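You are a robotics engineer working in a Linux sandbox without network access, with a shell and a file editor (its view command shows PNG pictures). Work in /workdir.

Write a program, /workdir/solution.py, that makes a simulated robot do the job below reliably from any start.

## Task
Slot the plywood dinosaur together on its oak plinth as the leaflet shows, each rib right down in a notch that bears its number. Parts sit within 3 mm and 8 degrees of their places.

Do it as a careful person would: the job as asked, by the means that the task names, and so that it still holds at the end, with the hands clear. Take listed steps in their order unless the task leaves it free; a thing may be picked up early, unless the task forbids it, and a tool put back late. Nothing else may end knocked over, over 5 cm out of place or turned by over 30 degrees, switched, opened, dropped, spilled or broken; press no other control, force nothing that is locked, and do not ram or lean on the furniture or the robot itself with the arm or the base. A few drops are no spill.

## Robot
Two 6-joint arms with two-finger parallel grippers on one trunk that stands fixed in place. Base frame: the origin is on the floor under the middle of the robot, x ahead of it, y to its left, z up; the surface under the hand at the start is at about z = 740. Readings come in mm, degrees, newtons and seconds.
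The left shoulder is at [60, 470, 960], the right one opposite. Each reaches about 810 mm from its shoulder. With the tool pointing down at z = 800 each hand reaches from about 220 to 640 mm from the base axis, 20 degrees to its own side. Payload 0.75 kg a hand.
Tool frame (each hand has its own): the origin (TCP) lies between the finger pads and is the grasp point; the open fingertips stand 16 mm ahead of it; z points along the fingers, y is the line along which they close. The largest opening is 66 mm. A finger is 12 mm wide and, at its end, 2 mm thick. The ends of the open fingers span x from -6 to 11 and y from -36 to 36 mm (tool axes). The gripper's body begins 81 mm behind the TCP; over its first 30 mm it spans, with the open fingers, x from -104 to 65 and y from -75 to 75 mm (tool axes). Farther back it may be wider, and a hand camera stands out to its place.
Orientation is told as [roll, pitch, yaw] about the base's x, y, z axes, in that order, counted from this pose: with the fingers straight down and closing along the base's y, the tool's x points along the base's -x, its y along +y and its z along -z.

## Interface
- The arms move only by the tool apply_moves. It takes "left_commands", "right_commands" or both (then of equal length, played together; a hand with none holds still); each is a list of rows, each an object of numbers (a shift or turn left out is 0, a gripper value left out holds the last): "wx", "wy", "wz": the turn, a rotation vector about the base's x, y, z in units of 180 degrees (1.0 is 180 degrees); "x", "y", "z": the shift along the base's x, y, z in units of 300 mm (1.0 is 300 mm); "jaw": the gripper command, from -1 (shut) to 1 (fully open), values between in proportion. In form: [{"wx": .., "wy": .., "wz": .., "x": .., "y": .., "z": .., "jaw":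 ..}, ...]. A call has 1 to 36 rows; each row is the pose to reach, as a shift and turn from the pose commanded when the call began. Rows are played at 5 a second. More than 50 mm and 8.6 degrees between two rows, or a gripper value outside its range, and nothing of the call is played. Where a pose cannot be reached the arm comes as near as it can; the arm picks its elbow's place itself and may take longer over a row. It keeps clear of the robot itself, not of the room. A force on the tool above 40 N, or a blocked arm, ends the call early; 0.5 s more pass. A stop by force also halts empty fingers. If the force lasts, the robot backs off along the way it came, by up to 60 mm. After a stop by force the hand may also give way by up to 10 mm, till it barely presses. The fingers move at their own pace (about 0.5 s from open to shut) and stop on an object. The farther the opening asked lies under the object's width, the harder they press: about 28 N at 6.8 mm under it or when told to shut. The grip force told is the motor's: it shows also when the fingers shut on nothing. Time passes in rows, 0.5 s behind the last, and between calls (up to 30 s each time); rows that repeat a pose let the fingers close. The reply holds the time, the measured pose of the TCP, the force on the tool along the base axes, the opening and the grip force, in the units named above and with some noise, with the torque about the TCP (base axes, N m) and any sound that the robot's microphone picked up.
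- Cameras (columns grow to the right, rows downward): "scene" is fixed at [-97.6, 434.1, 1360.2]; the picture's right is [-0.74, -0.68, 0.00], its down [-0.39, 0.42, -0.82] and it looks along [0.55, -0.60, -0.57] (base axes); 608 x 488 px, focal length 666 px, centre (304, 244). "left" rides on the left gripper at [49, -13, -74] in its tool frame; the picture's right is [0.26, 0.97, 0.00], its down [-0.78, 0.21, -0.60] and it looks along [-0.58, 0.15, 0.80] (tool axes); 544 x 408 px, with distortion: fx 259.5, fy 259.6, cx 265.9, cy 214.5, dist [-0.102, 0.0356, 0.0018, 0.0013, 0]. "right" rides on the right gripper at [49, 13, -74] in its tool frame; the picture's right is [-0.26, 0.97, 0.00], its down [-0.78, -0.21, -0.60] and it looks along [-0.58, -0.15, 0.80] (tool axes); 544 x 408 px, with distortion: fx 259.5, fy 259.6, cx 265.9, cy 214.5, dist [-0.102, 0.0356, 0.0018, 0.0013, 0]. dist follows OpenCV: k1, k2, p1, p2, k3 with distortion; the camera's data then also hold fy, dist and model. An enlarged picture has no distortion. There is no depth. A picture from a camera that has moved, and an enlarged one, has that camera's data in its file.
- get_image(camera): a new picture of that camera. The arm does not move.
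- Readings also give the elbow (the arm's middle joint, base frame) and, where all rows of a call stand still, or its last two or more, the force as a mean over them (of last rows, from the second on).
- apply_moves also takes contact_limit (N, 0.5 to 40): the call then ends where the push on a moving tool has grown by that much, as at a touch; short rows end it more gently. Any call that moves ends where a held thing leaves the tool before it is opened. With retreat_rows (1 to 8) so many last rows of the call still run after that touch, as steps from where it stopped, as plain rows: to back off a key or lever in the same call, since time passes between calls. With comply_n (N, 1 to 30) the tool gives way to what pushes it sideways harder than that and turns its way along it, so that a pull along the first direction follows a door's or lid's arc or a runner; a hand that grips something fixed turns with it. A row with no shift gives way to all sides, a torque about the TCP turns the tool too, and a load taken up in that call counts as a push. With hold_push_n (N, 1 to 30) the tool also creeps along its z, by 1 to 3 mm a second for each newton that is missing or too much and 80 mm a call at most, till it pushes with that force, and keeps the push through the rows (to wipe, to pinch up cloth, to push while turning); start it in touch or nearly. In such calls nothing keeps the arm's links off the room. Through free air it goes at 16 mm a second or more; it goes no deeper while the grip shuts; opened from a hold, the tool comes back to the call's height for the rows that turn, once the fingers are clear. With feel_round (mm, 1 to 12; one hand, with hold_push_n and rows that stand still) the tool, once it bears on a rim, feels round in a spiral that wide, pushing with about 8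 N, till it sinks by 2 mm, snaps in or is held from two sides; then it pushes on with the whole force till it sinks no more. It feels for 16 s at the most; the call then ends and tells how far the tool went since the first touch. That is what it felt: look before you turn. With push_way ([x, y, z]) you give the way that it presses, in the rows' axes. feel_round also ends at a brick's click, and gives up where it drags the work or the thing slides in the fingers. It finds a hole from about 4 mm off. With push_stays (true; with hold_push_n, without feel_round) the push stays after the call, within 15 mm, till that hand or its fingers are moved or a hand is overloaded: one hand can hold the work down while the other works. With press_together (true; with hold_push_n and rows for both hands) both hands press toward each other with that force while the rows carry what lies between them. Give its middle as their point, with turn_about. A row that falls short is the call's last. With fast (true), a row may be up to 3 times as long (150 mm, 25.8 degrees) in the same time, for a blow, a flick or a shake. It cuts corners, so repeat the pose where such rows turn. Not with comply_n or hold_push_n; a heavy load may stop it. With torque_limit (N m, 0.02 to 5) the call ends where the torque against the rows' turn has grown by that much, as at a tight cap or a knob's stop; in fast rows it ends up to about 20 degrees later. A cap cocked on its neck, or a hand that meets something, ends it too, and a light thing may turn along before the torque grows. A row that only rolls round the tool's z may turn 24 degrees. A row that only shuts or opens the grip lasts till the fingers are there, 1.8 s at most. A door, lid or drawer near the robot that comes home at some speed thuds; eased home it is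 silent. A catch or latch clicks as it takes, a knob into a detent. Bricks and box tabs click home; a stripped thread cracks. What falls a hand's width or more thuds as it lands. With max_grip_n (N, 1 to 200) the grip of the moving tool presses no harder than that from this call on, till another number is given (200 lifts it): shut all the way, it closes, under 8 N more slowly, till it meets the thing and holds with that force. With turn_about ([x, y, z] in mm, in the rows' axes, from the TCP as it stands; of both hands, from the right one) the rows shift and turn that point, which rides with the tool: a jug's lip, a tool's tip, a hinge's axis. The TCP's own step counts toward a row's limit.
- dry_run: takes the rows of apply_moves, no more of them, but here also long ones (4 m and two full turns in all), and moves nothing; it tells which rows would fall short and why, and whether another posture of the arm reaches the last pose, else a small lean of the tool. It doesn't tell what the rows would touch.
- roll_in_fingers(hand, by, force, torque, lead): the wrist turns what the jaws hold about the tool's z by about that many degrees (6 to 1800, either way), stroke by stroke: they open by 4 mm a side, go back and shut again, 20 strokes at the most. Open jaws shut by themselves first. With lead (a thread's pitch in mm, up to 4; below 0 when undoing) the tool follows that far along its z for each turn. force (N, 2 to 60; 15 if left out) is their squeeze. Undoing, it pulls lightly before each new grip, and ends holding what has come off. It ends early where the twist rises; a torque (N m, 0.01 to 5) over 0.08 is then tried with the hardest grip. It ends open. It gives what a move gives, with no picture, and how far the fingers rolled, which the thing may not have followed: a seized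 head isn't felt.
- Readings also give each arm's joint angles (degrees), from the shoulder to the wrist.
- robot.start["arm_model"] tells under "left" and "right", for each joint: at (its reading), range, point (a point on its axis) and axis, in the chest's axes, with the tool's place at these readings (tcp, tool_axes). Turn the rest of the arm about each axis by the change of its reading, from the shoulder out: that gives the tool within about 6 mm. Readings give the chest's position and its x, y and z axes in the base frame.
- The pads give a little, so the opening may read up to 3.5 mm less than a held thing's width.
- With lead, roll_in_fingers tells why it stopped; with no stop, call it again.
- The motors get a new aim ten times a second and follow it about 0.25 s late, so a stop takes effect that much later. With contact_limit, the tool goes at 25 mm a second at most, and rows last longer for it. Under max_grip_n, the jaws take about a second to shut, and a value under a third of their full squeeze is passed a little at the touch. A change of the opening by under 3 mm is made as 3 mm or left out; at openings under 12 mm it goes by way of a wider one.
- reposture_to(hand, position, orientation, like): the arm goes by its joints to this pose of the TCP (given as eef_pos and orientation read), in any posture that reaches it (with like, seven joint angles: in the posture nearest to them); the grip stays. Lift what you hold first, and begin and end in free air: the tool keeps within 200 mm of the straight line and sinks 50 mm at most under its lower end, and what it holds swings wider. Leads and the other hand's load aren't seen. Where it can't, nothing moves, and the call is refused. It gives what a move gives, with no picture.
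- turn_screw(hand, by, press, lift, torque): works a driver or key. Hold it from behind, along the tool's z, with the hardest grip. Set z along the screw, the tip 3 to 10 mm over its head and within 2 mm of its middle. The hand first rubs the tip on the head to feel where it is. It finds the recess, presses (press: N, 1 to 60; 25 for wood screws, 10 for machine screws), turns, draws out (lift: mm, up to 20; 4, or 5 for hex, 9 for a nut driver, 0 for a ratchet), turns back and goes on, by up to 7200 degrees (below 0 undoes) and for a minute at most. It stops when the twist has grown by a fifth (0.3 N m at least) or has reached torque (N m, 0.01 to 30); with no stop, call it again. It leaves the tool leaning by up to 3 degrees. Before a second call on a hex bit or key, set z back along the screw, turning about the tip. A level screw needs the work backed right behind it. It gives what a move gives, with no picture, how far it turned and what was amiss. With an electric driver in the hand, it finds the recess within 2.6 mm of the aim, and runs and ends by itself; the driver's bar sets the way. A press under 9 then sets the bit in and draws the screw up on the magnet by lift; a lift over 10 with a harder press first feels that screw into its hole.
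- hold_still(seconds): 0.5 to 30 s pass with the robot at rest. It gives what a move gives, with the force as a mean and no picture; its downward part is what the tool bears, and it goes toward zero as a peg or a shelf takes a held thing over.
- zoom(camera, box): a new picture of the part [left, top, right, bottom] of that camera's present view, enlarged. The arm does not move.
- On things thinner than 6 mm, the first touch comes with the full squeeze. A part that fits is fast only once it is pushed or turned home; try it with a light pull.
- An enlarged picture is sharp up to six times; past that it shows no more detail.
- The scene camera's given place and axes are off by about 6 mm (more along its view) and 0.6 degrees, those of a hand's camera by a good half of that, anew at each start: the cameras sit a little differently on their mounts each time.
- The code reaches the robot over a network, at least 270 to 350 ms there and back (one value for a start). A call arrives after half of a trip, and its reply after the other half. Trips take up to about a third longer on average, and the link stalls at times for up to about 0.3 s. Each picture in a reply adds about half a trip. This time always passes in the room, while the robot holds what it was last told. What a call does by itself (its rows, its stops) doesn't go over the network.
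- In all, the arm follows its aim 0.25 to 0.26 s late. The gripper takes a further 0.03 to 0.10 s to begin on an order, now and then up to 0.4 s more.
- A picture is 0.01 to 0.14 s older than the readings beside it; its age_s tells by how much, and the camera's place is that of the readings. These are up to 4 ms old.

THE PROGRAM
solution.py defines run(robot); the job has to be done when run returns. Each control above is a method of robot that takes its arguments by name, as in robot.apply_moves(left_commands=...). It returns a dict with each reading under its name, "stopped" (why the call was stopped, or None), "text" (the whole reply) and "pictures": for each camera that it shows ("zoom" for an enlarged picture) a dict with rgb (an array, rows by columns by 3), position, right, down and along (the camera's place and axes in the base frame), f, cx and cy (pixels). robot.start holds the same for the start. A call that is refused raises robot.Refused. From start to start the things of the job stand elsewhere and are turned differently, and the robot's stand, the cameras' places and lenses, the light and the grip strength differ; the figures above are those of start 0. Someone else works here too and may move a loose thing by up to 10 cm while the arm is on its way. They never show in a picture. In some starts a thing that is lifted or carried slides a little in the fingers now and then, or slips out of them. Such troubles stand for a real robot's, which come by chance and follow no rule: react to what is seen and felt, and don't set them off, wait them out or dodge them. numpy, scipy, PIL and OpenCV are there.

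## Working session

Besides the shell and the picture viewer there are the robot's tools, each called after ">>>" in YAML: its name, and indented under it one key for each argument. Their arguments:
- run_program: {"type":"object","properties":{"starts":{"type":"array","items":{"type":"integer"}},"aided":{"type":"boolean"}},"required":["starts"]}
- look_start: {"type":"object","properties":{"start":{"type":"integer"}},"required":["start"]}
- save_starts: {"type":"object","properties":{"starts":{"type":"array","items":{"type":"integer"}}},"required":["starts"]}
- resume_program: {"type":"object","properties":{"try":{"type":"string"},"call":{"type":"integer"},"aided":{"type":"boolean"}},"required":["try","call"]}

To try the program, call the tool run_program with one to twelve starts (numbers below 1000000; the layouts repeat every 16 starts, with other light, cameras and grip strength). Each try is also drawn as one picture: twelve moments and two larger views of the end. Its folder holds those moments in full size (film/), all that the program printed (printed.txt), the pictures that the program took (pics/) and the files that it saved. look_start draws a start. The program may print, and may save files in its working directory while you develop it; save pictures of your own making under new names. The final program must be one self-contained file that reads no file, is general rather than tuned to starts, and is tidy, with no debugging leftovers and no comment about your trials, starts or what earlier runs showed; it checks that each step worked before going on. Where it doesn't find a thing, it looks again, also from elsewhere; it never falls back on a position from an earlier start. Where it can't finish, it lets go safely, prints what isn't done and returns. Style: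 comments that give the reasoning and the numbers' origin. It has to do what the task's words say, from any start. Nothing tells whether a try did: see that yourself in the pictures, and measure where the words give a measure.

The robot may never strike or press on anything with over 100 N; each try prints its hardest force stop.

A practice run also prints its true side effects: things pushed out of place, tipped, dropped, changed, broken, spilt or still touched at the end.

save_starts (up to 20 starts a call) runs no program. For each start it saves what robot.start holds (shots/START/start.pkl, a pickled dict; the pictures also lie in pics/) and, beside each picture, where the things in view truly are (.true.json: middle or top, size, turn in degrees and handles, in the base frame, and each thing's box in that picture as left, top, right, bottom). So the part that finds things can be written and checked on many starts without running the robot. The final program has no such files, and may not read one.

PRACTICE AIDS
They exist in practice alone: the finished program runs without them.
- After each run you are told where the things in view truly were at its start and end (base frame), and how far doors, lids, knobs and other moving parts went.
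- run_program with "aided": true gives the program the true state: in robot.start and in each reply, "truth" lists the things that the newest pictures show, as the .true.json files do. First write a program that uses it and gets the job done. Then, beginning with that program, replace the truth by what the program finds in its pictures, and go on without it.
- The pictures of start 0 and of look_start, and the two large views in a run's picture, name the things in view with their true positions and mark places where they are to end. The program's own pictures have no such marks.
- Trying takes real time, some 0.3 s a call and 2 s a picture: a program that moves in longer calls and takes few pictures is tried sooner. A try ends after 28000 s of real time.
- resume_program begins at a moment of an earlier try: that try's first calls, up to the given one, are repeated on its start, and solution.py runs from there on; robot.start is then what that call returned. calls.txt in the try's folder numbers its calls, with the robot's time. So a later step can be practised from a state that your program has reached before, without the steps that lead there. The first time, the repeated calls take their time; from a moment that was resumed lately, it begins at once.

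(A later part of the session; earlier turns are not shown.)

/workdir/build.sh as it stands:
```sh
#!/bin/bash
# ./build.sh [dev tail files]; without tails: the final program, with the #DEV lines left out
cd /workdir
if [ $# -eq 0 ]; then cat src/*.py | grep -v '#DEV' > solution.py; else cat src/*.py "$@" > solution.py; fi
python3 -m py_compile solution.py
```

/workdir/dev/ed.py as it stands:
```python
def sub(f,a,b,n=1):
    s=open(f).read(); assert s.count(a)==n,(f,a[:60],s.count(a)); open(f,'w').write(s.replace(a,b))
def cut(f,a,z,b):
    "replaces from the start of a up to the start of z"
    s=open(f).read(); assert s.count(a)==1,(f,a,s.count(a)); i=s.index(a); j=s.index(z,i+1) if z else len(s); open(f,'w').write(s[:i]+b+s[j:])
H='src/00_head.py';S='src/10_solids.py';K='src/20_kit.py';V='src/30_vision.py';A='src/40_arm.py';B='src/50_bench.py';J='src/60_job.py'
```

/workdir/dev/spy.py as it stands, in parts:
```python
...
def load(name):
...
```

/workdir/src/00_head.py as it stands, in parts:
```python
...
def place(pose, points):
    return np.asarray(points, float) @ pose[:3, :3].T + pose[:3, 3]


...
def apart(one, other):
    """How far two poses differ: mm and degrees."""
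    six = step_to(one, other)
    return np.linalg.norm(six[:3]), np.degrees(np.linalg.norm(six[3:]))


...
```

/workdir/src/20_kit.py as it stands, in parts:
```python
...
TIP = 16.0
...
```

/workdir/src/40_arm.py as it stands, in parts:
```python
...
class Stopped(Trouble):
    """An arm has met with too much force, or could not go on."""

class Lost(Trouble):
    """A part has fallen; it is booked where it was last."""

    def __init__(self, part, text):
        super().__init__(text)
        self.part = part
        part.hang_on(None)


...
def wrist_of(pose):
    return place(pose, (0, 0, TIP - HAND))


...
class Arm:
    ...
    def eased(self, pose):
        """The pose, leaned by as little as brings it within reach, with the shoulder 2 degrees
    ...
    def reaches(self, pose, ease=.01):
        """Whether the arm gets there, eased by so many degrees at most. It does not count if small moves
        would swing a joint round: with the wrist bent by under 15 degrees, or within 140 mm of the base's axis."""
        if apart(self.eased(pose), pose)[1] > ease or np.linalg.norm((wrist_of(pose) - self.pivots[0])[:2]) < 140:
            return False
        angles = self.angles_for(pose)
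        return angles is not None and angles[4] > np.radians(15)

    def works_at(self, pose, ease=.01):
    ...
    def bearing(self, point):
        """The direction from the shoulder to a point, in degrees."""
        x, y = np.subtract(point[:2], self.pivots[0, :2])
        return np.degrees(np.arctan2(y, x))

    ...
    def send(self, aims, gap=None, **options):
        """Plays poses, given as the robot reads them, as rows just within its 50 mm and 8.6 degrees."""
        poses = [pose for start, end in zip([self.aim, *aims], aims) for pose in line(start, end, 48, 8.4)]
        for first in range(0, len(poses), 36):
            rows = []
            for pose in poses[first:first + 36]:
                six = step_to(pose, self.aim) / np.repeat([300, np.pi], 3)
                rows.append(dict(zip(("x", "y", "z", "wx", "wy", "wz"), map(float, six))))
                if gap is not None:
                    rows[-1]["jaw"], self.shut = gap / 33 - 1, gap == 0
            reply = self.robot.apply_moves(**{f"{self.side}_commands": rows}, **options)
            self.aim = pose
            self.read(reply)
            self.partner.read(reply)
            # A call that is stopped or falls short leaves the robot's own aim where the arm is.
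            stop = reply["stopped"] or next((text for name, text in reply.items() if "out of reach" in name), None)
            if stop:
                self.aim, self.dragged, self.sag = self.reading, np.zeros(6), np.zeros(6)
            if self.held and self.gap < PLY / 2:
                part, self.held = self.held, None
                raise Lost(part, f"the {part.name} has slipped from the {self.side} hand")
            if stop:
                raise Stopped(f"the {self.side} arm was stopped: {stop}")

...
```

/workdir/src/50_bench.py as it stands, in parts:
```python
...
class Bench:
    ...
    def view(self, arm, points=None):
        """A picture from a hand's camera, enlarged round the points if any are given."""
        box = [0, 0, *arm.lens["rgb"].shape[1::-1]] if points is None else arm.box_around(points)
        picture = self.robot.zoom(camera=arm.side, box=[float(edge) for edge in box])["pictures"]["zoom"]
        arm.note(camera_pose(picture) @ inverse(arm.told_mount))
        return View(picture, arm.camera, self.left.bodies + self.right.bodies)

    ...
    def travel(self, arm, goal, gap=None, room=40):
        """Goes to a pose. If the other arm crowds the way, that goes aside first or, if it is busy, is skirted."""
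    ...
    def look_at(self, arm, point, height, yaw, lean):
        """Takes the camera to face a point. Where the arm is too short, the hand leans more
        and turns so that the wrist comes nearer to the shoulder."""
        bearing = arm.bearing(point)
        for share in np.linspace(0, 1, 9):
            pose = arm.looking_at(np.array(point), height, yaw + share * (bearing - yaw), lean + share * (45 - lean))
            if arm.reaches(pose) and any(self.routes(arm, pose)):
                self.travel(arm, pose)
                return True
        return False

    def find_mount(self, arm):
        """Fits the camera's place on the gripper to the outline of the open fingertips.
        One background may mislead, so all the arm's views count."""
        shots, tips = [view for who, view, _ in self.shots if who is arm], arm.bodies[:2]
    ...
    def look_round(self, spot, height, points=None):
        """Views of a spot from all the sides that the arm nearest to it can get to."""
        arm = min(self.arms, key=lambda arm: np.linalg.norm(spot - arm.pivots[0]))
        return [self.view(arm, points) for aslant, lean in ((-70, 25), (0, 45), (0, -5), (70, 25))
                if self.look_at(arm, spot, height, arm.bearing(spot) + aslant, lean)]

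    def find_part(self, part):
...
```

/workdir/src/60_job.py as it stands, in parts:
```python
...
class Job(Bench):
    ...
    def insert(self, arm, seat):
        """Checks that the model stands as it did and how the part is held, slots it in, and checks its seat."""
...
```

```bash
cd /workdir; grep -c "out of reach" runs/0[45]*/log.txt | grep -v ':0'; grep -B2 "out of reach" runs/051*/log.txt | cut -c1-190 | grep -v '^--' | sed 's/runs.051_//; s/approached as far as the arm can//' | head -30; cat dev/drops.py | head -60
```

```text
runs/048_start4/log.txt:3
runs/048_start6/log.txt:7
runs/051_start2/log.txt:13
runs/051_start4/log.txt:14
runs/051_start9/log.txt:7
start2/log.txt-  fit1473@3064 find_part S | rib 5 d=[-0.5  4.3 -0.4] [ 0.9 -2.3  0.7] sup 0.16/125 0.13/100 0.17/136
start2/log.txt-  fit1474@3064 find_part S | rib 5 d=[  2.4 -11.4   1.7] [-7.2 -5.7 -0.7] sup 0.27/141 0.46/50 0.36/148
start2/log.txt:   !! 3070 right hand out of reach,  row 7 (row 7: the arm would meet the robot's body; short by 9.0 mm and 9.0 degrees)
start2/log.txt-  fit1788@3685 find_part S | spike d=[-1.9 -1.3  1.8] [-3.5  1.9  2.6] sup 0.78/97 0.65/71 0.91/65 0.53/43
start2/log.txt-  fit1789@3685 find_part S | spike d=[-0.3 -1.   0.7] [-1.8 -0.1  1.2] sup 0.52/85 0.64/64 0.56/62 0.55/40
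start2/log.txt:   !! 3691 right hand out of reach,  row 3 (row 3: the arm would meet the robot's body; short by 6.0 mm and 7.0 degrees)
start2/log.txt-  fit1800@3722 find_part S | spike d=[-0.9 -1.5  2. ] [-1.9  1.  -0.1] sup 0.83/89 0.64/67 0.97/71 0.64/44
start2/log.txt-  fit1801@3722 find_part S | spike d=[-2.9 -1.8  1.4] [-2.8  3.1  1. ] sup 0.47/97 0.62/73 0.92/77 0.46/37
start2/log.txt:   !! 3728 right hand out of reach,  row 3 (row 3: the arm would meet the robot's body; short by 6.0 mm and 7.0 degrees)
start2/log.txt-  fit1812@3759 find_part S | spike d=[-3.6 -1.3  0.5] [-1.9  4.1  0.6] sup 0.79/96 0.53/78 0.97/61 0.53/43
start2/log.txt-  fit1813@3759 find_part S | spike d=[-2.8 -1.4  1.2] [-2.8  3.1  1.7] sup 0.56/97 0.61/76 0.94/78 0.51/39
start2/log.txt:   !! 3765 right hand out of reach,  row 3 (row 3: the arm would meet the robot's body; short by 7.0 mm and 7.0 degrees)
start2/log.txt-  fit1824@3796 find_part S | spike d=[-2.3 -1.7  1.8] [-1.7  2.4 -1. ] sup 0.82/97 0.69/68 0.95/62 0.62/50
start2/log.txt-  fit1825@3796 find_part S | spike d=[-1.5 -2.2  2.1] [-3.9  1.8  1.8] sup 0.47/97 0.67/75 0.87/71 0.49/45
start2/log.txt:   !! 3802 right hand out of reach,  row 3 (row 3: the arm would meet the robot's body; short by 7.0 mm and 7.0 degrees)
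start2/log.txt-  fit1835@3825 find_part S | spike d=[ 0.4 -1.7  0.7] [ 0.1 -0.5  0.1] sup 0.01/110 0.00/9 0.00/63 0.38/82
start2/log.txt-  fit1836@3833 find_part S | spike d=[-2.9 -2.9  0.6] [-4.8  2.8  0.7] sup 0.82/97 0.74/69 0.99/72 0.48/54
start2/log.txt:   !! 3839 right hand out of reach,  row 3 (row 3: the arm would meet the robot's body; short by 7.0 mm and 7.0 degrees)
start2/log.txt-  fit1847@3870 find_part S | spike d=[-1.8 -3.   1.4] [-4.9  2.8  1.9] sup 0.66/98 0.70/63 0.85/67 0.52/46
start2/log.txt-  fit1848@3870 find_part S | spike d=[-2.8 -0.3  0.6] [-0.3  2.7 -0.9] sup 0.80/88 0.67/67 0.97/58 0.60/47
start2/log.txt:   !! 3876 right hand out of reach,  row 3 (row 3: the arm would meet the robot's body; short by 7.0 mm and 7.0 degrees)
start2/log.txt-  fit1872@3938 find_part S | spike d=[-3.7 -6.2  4.3] [ 2.4 -2.5 -2.2] sup 0.13/63 0.30/101 0.17/60
start2/log.txt-  fit1873@3946 find_part S | spike d=[-1.7 -3.4  1.7] [-4.2  2.6  0.9] sup 0.75/97 0.70/63 0.82/83 0.51/45
start2/log.txt:   !! 3952 right hand out of reach,  row 3 (row 3: the arm would meet the robot's body; short by 6.0 mm and 7.0 degrees)
start2/log.txt-  fit1880@3975 find_part S | spike d=[ 0.7  0.7 -0.2] [0.2 0.  0.5] sup 0.20/88 0.00/4 0.12/96 0.09/57
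start2/log.txt-  fit1881@3983 find_part S | spike d=[-3.  -3.7  1. ] [-4.6  3.2  0.6] sup 0.78/97 0.67/66 0.94/50 0.49/37
start2/log.txt:   !! 3989 right hand out of reach,  row 3 (row 3: the arm would meet the robot's body; short by 7.0 mm and 7.0 degrees)
start2/log.txt-Setback: the right arm was stopped: row 3 (row 3: the arm would meet the robot's body; short by 7.0 mm and 7.0 degrees).
start2/log.txt-   !! trouble at 3989
start2/log.txt:   !! 3991 right hand out of reach,  row 3 (row 3: the arm would meet the robot's body; short by 7.0 mm and 6.0 degrees)
def run(robot):
    global SPY,REC
    SPY=robot=Spy(robot); t=_tm.time(); REC=True
    out=_sys.stdout; _sys.stdout=open('log.txt','w',buffering=1); k=-1
    b=Job(robot); rng=np.random.default_rng(int(abs(robot.start['left_force'][0])*1000+robot.start['left_eef_pos'][0]*10)); dropped=set(); res=[]
    fol=Arm.follow
    def follow(s,path,gap=None):
        if s.held and s.held not in dropped and len(path)>5 and _sys._getframe(2).f_code.co_name=='travel' and _sys._getframe(3).f_code.co_name!='put_down' and rng.random()<.4 and (s.held.name!='backbone' or rng.random()<.7):
            fol(s,path[:rng.integers(2,len(path)-1)],gap); p=s.held; dropped.add(p); s.held=None
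            print('DROP',p.name,s.side,corners_of([p]).mean(0).round(),'at',robot.n); p.hang_on(None); s.send([s.aim]*4,20); s.send([s.aim]*3,0); raise Lost(p,'test drop')
        return fol(s,path,gap)
    Arm.follow=follow
    b.prepare(); b.shots=[]; b.sightings=[]
    for k,seat in enumerate(b.seats):
        print('=== seat',k,seat.name); n=len(dropped)
        try: b.insist(b.fill,seat); res.append('+' if len(dropped)>n else '.')
        except Exception as e:
            _tb.print_exc(file=_sys.stdout,limit=-2); res.append('X'); save(b,'fail%d.pkl'%k); print('saved fail at',robot.n)
            for a in b.arms:
                if a.held: b.put_down(a)
            for p in b.parts:
                if p.parent is None: b.parts=[q for q in b.parts if q is not p]
            if k<3: break
            continue
        save(b,'s%d.pkl'%(k+1)); print('saved',k+1,'at',robot.n,'t',robot.t)
    _pk.dump(robot.log,open('replies.pkl','wb'))
    _sys.stdout=out; print(''.join(res),'real %.0f'%(_tm.time()-t))
```

```bash
cd /workdir; python3 - <<'E'
import pickle,glob,numpy as np,os
from scipy.spatial.transform import Rotation as R
np.set_printoptions(precision=0,suppress=True,linewidth=200)
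for r in sorted(glob.glob('runs/051_*')+glob.glob('runs/048_*')):
    if not os.path.exists(r+'/replies.pkl'): print(r,'no replies'); continue
    L=pickle.load(open(r+'/replies.pkl','rb')); last=None
    for n,k,d in L:
        for key in d:
            if 'out of reach' in key:
                side=key.split()[0]; b=np.array([60,470. if side=='left' else -470])
                p=np.array(d[side+'_eef_pos']); z=R.from_euler('xyz',d[side+'_orientation'],True).as_matrix()@[0,0,-1]
                tip=(p+16*z); w=(p-200*z)
                if last is None or np.linalg.norm(tip-last)>15:
                    print(r[-10:],n,side,'tip',tip[:2]-b,round(tip[2]),'wrist',w[:2]-b,round(w[2]),np.array(d[side+'_joint angles']),d[key].split(':')[1][:28])
                last=tip
E
grep -h -o 'Setback: .*' runs/051_*/log.txt runs/048_*/log.txt | sed 's/[0-9.]\+/N/g; s/rib N\|spike\|leg frame/PART/; s/left\|right/S/; s/\[.*\]/P/' | cut -c1-90 | sort | uniq -c | sort -rn | head -20
```

```text
runs/048_start4 no replies
048_start6 66 left tip [ 116. -102.] 1029 wrist [  3. -22.] 1194 [ 83. -72.   0. 146. -29.  78.  41.]  the arm can't take that pos
051_start2 3070 right tip [-50.  -8.] 993 wrist [-155. -131.] 1136 [-140.  -25.    0.  139.   -8.  114.  158.]  the arm would meet the robo
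051_start2 3691 right tip [-36.   9.] 992 wrist [-178.  -39.] 1148 [-168.  -30.    0.  140.   -5.  114.  171.]  the arm would meet the robo
051_start2 4008 right tip [-37. -19.] 993 wrist [ -98. -142.] 1160 [-125.  -34.    0.  140.   -6.  113.  163.]  the arm would meet the robo
runs/051_start4 no replies
runs/051_start9 no replies
     96 Setback: the S arm cannot reach PN
     87 Setback: the PART is not to be foundN
     57 Setback: test dropN
     45 Setback: the plinth is not where it wasN
     34 Setback: the S arm was stopped: row N (row N: the arm would meet the robot's body; short b
     29 Setback: there is no way to take the PART to its seatN
     12 Setback: the plinth is not to be foundN
      8 Setback: the S arm was stopped: row N (row N: the arm can't take that pose from this postu
      7 Setback: the PART does not lie in the fingers as it shouldN
      4 Setback: the S arm has no way to PN
      2 Setback: the fingers closed to N mm on the PARTN
      2 Setback: the fingers closed to N mm on the PART
      2 Setback: the S arm was stopped: row N (row N: joint N at its end (N is at the shoulder); s
      1 Setback: the fingers do not get round the PARTN
      1 Setback: the backbone has slid too far in the fingersN
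```

```bash
cd /workdir; ls -d runs/*start127; for r in runs/*start127; do grep -n -m2 -B5 '!!' $r/log.txt | cut -c1-210; done; for r in runs/051_*; do echo == $r; awk '/^=== seat/{s=$0} /^DROP/{d=$0; n=0} /^Setback/{ if($0!~/test drop/){n++; if(n==1) f=$0}} /^saved fail/{print "FAIL",d,"|",substr(f,10,90); d=""} /^saved [0-9]/{if(d!="") print "ok  ",d,n; d=""}' $r/log.txt | head -14; done
```

```text
runs/038_start127
runs/047_start127
148-  weakest 0.82
149- 1.6 0.7  [ 0.5  0.3 21.8]  [ 0.6 -0.2 18.2]  [ 1.3 -0.5 14.7]  [ 2.3  1.3 14.9]  [ 3.2  2.1 14.5] debt 8.7 [ 0.5 -1.1  0.1]
150- 1.9 1.6 0.8 0.7  [ 0.9 -0.  21.7]  [ 1.1 -0.2 17.7]  [ 1.3 -0.2 15.7]  [ 0.6 -0.8 10.2]  [ 1.1 -1.1  6.2]  [1.9 0.2 6. ]  [3.1 1.8 5.4] debt 7.3 [ 0.7 -1.   0.2]
151- 2.6 1.1  [ 0.7  1.  22. ]  [ 0.7  0.6 18.9]  [ 1.1  0.7 14.9]  [ 1.5  0.7 11.1]  [1.6 0.3 7.1]  [2.9 0.7 5.5]  [3.4 1.7 5.4] debt 8.4 [ 0.4 -0.9  0. ]
152-rib 5: the rib 5 sticks 5 mm over its seat
153:   !! trouble at 374
--
175-=== seat 8 rib 6
176- pick left 11 [562. 103. 745.]
177-  fit131@423 take S | rib 6 d=[-0.3 -0.   0. ] [ 0.1 -0.   0.1] sup 0.91/113
178- 0.6 take miss [ 0.5 -0.8 -0.2] [ 0.1  0.2 -0. ]
179- hand over 0
180:   !! stopped: stopped in row 6 (left hand): the held thing left the tool; the commanded pose is now the measured one
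== runs/051_start2
ok   DROP leg frame right [ 382. -397.  874.] at 117 2
ok   DROP backbone right [ 530. -334.  920.] at 253 0
FAIL DROP rib 2 right [ 329. -223.  930.] at 393 | the rib 2 is not to be found.
ok   DROP rib 4 right [496.   5. 874.] at 919 0
ok   DROP rib 5 right [ 339. -258.  983.] at 1014 0
FAIL DROP rib 6 right [ 351. -304.  980.] at 1100 | the plinth is not where it was.
FAIL DROP rib 7 right [ 351. -409.  999.] at 1239 | the rib 7 is not to be found.
FAIL DROP rib 1 right [ 330. -226. 1027.] at 1611 | the rib 1 is not to be found.
FAIL DROP rib 2 right [ 357. -196. 1013.] at 1945 | the rib 2 is not to be found.
FAIL DROP rib 3 right [ 302. -286.  998.] at 2272 | the rib 3 is not to be found.
FAIL DROP rib 4 right [ 357. -318. 1011.] at 2550 | the rib 4 is not to be found.
FAIL DROP rib 5 right [ 384. -443.  976.] at 2878 | the rib 5 is not to be found.
FAIL DROP rib 6 right [ 353. -405. 1005.] at 3193 | the rib 6 is not to be found.
FAIL DROP rib 7 right [ 426. -177. 1001.] at 3497 | the plinth is not where it was.
== runs/051_start4
ok   DROP leg frame right [ 501. -499.  937.] at 102 1
ok   DROP backbone right [ 415. -183.  931.] at 215 0
ok   DROP rib 1 right [428. -41. 887.] at 295 0
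FAIL DROP rib 3 left [405.  31. 930.] at 401 | the rib 3 is not to be found.
ok   DROP rib 4 left [423.  36. 946.] at 707 0
FAIL DROP rib 6 right [ 373. -129.  983.] at 837 | the rib 6 does not lie in the fingers as it should.
ok   DROP rib 7 right [ 405. -173.  951.] at 915 0
FAIL DROP rib 4 right [ 357. -241.  989.] at 1077 | the right arm was stopped: row 7 (row 7: the arm would meet the robot's body; short by 8.0
ok   DROP rib 5 right [ 487. -589.  877.] at 1124 2
ok   DROP rib 6 right [ 454. -448. 1001.] at 1271 0
FAIL DROP rib 7 right [ 402. -194.  969.] at 1391 | the rib 7 is not to be found.
FAIL DROP spike right [ 356. -366.  966.] at 1873 | the spike is not to be found.
FAIL DROP spike right [303.  72. 969.] at 2389 | the left arm was stopped: row 8 (row 8: the arm would meet the robot's body; short by 10.0
== runs/051_start6
ok   DROP leg frame left [535. 154. 962.] at 57 0
ok   DROP leg frame right [ 372. -238.  850.] at 143 0
FAIL DROP rib 1 left [322. 154. 849.] at 241 | there is no way to take the rib 1 to its seat.
ok   DROP rib 2 right [320. -52. 939.] at 387 0
ok   DROP rib 4 right [325. -43. 957.] at 530 1
ok   DROP rib 5 right [ 350. -124.  945.] at 638 0
FAIL DROP rib 6 right [330. -41. 983.] at 723 | the plinth is not where it was.
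FAIL DROP rib 7 right [336. -14. 987.] at 868 | the plinth is not where it was.
FAIL DROP rib 1 right [ 340. -202.  953.] at 999 | there is no way to take the rib 1 to its seat.
FAIL DROP rib 2 right [ 291. -464.  927.] at 1163 | the rib 2 is not to be found.
FAIL DROP rib 3 right [ 406. -497.  861.] at 1978 | the rib 3 is not to be found.
FAIL DROP rib 4 right [ 375. -496.  935.] at 2743 | the right arm has no way to [ 369. -500.  828.].
FAIL DROP rib 5 right [ 212. -155. 1018.] at 2965 | there is no way to take the rib 5 to its seat.
FAIL DROP rib 6 right [ 316. -185.  998.] at 3069 | there is no way to take the rib 6 to its seat.
== runs/051_start9
FAIL DROP leg frame left [516. -24. 956.] at 70 | the right arm was stopped: row 5 (row 5: the arm would meet the robot's body; short by 5.0grep: runs/047_start127/log.txt: No such file or directory
```

```bash
cd /workdir; python3 - <<'E'
import sys
sys.path.insert(0,'dev')
from ed import *
sub(A,'''class Lost(Trouble):''','''class Short(Stopped):
    """The robot has kept an arm short of a pose, without touching anything."""


class Lost(Trouble):''')
sub(A,'''        would swing a joint round: with the wrist bent by under 15 degrees, or within 140 mm of the base's axis."""
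        if apart(self.eased(pose), pose)[1] > ease or np.linalg.norm((wrist_of(pose) - self.pivots[0])[:2]) < 140:
            return False
''','''        would swing a joint round: with the wrist bent by under 15 degrees, or within 140 mm of the base's axis.
        The fingertips stay 100 mm ahead of that axis, so that the gripper, 75 mm each way, clears its own arm."""
        wrist, tip = (point[:2] - self.pivots[0, :2] for point in (wrist_of(pose), place(pose, (0, 0, TIP))))
        if apart(self.eased(pose), pose)[1] > ease or np.linalg.norm(wrist) < 140 or tip[0] < 100:
            return False
''')
sub(A,'''                raise Stopped(f"the {self.side} arm was stopped: {stop}")''',
'''                raise (Stopped if reply["stopped"] else Short)(f"the {self.side} arm was stopped: {stop}")''')
sub(B,'''        """Takes the camera to face a point. Where the arm is too short, the hand leans more
        and turns so that the wrist comes nearer to the shoulder."""''','''        """Takes the camera to face a point, and tells whether it got there. Where the arm is too short,
        the hand leans more and turns so that the wrist comes nearer to the shoulder."""''')
sub(B,'''                self.travel(arm, pose)
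                return True
        return False
''','''                try:
                    self.travel(arm, pose)
                except Short:
                    return False
                return True
        return False
''')
sub(B,'''        """Views of a spot from all the sides that the arm nearest to it can get to."""''','''        """Views of a spot from up to four sides that the arm nearest to it can get to."""''')
sub(B,'''        return [self.view(arm, points) for aslant, lean in ((-70, 25), (0, 45), (0, -5), (70, 25))
                if self.look_at(arm, spot, height, arm.bearing(spot) + aslant, lean)]
''','''        stations = (-70, 25), (0, 45), (0, -5), (70, 25), (110, 15), (-110, 15)
        views = (self.view(arm, points) for aslant, lean in stations
                 if self.look_at(arm, spot, height, arm.bearing(spot) + aslant, lean))
        return list(itertools.islice(views, 4))
''')
E
./build.sh dev/spy.py dev/full.py; cat dev/off.py | head -40; grep -h "out of reach" runs/051*/printed.txt | head -2; python3 - <<'E'
import pickle
L=pickle.load(open('/workdir/runs/051_start2/replies.pkl','rb'))
for n,k,d in L:
    if n==3691: print(d['stopped'],[k for k in d if 'reach' in k])
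E
```

```text
# offline loader
import glob
exec(''.join(open(f).read() for f in sorted(glob.glob('/workdir/src/*.py'))))
exec(open('/workdir/dev/spy.py').read())
def rect(view,pose,x0,x1,z0,z1,k=8,y=0):
    X,Z=np.meshgrid(np.arange(x0,x1,1/k)+.5/k,np.arange(z1,z0,-1/k)-.5/k)
    P=place(inverse(view.camera.pose)@pose,np.dstack([X,np.full_like(X,y),Z]))
    return np.uint8(np.clip(cv2.remap(view.rgb,np.float32(view.pixels(P)),None,cv2.INTER_CUBIC),0,255))
def grid(im,x0,x1,z0,z1,k,step=10):
    im=im.copy(); o=im.copy()
    for x in range(int(np.ceil(x0/step))*step,int(x1),step):
        cv2.line(o,(int((x-x0)*k),0),(int((x-x0)*k),im.shape[0]),(0,255,255),1); cv2.putText(im,str(x),(int((x-x0)*k)+1,12),0,.4,(255,255,0),1)
    for z in range(int(np.ceil(z0/step))*step,int(z1),step):
        cv2.line(o,(0,int((z1-z)*k)),(im.shape[1],int((z1-z)*k)),(0,255,255),1); cv2.putText(im,str(z),(1,int((z1-z)*k)-2),0,.4,(255,255,0),1)
    return cv2.addWeighted(im,.75,o,.25,0)
def poly(im,pts,x0,z1,k,c=(255,0,0)):
    p=np.int32(np.c_[(np.array(pts)[:,0]-x0)*k-.5,(z1-np.array(pts)[:,1])*k-.5]*16); cv2.polylines(im,[p],True,c,1,cv2.LINE_AA,4); return im
def plot(x,y,w=270,h=260,lines=True,title=''):
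    x=np.array(x,float);y=np.array(y,float); im=np.full((h,w,3),255,np.uint8)
    P=np.int32(np.c_[(x-x.min())/(np.ptp(x)+1e-9)*(w-20)+10,h-20-(y-y.min())/(np.ptp(y)+1e-9)*(h-45)])
    if lines: cv2.polylines(im,[P],False,(200,120,0),1,cv2.LINE_AA)
    for p in P: cv2.circle(im,tuple(map(int,p)),2,(0,0,200),-1)
    cv2.putText(im,'%s y %.2f..%.2f'%(title,y.min(),y.max()),(2,12),0,.42,(0,0,0)); cv2.putText(im,'x %.2f..%.2f'%(x.min(),x.max()),(2,h-4),0,.42,(0,0,0)); cv2.rectangle(im,(0,0),(w-1,h-1),(0,0,0))
    return im
None ['right hand out of reach, approached as far as the arm can']
```

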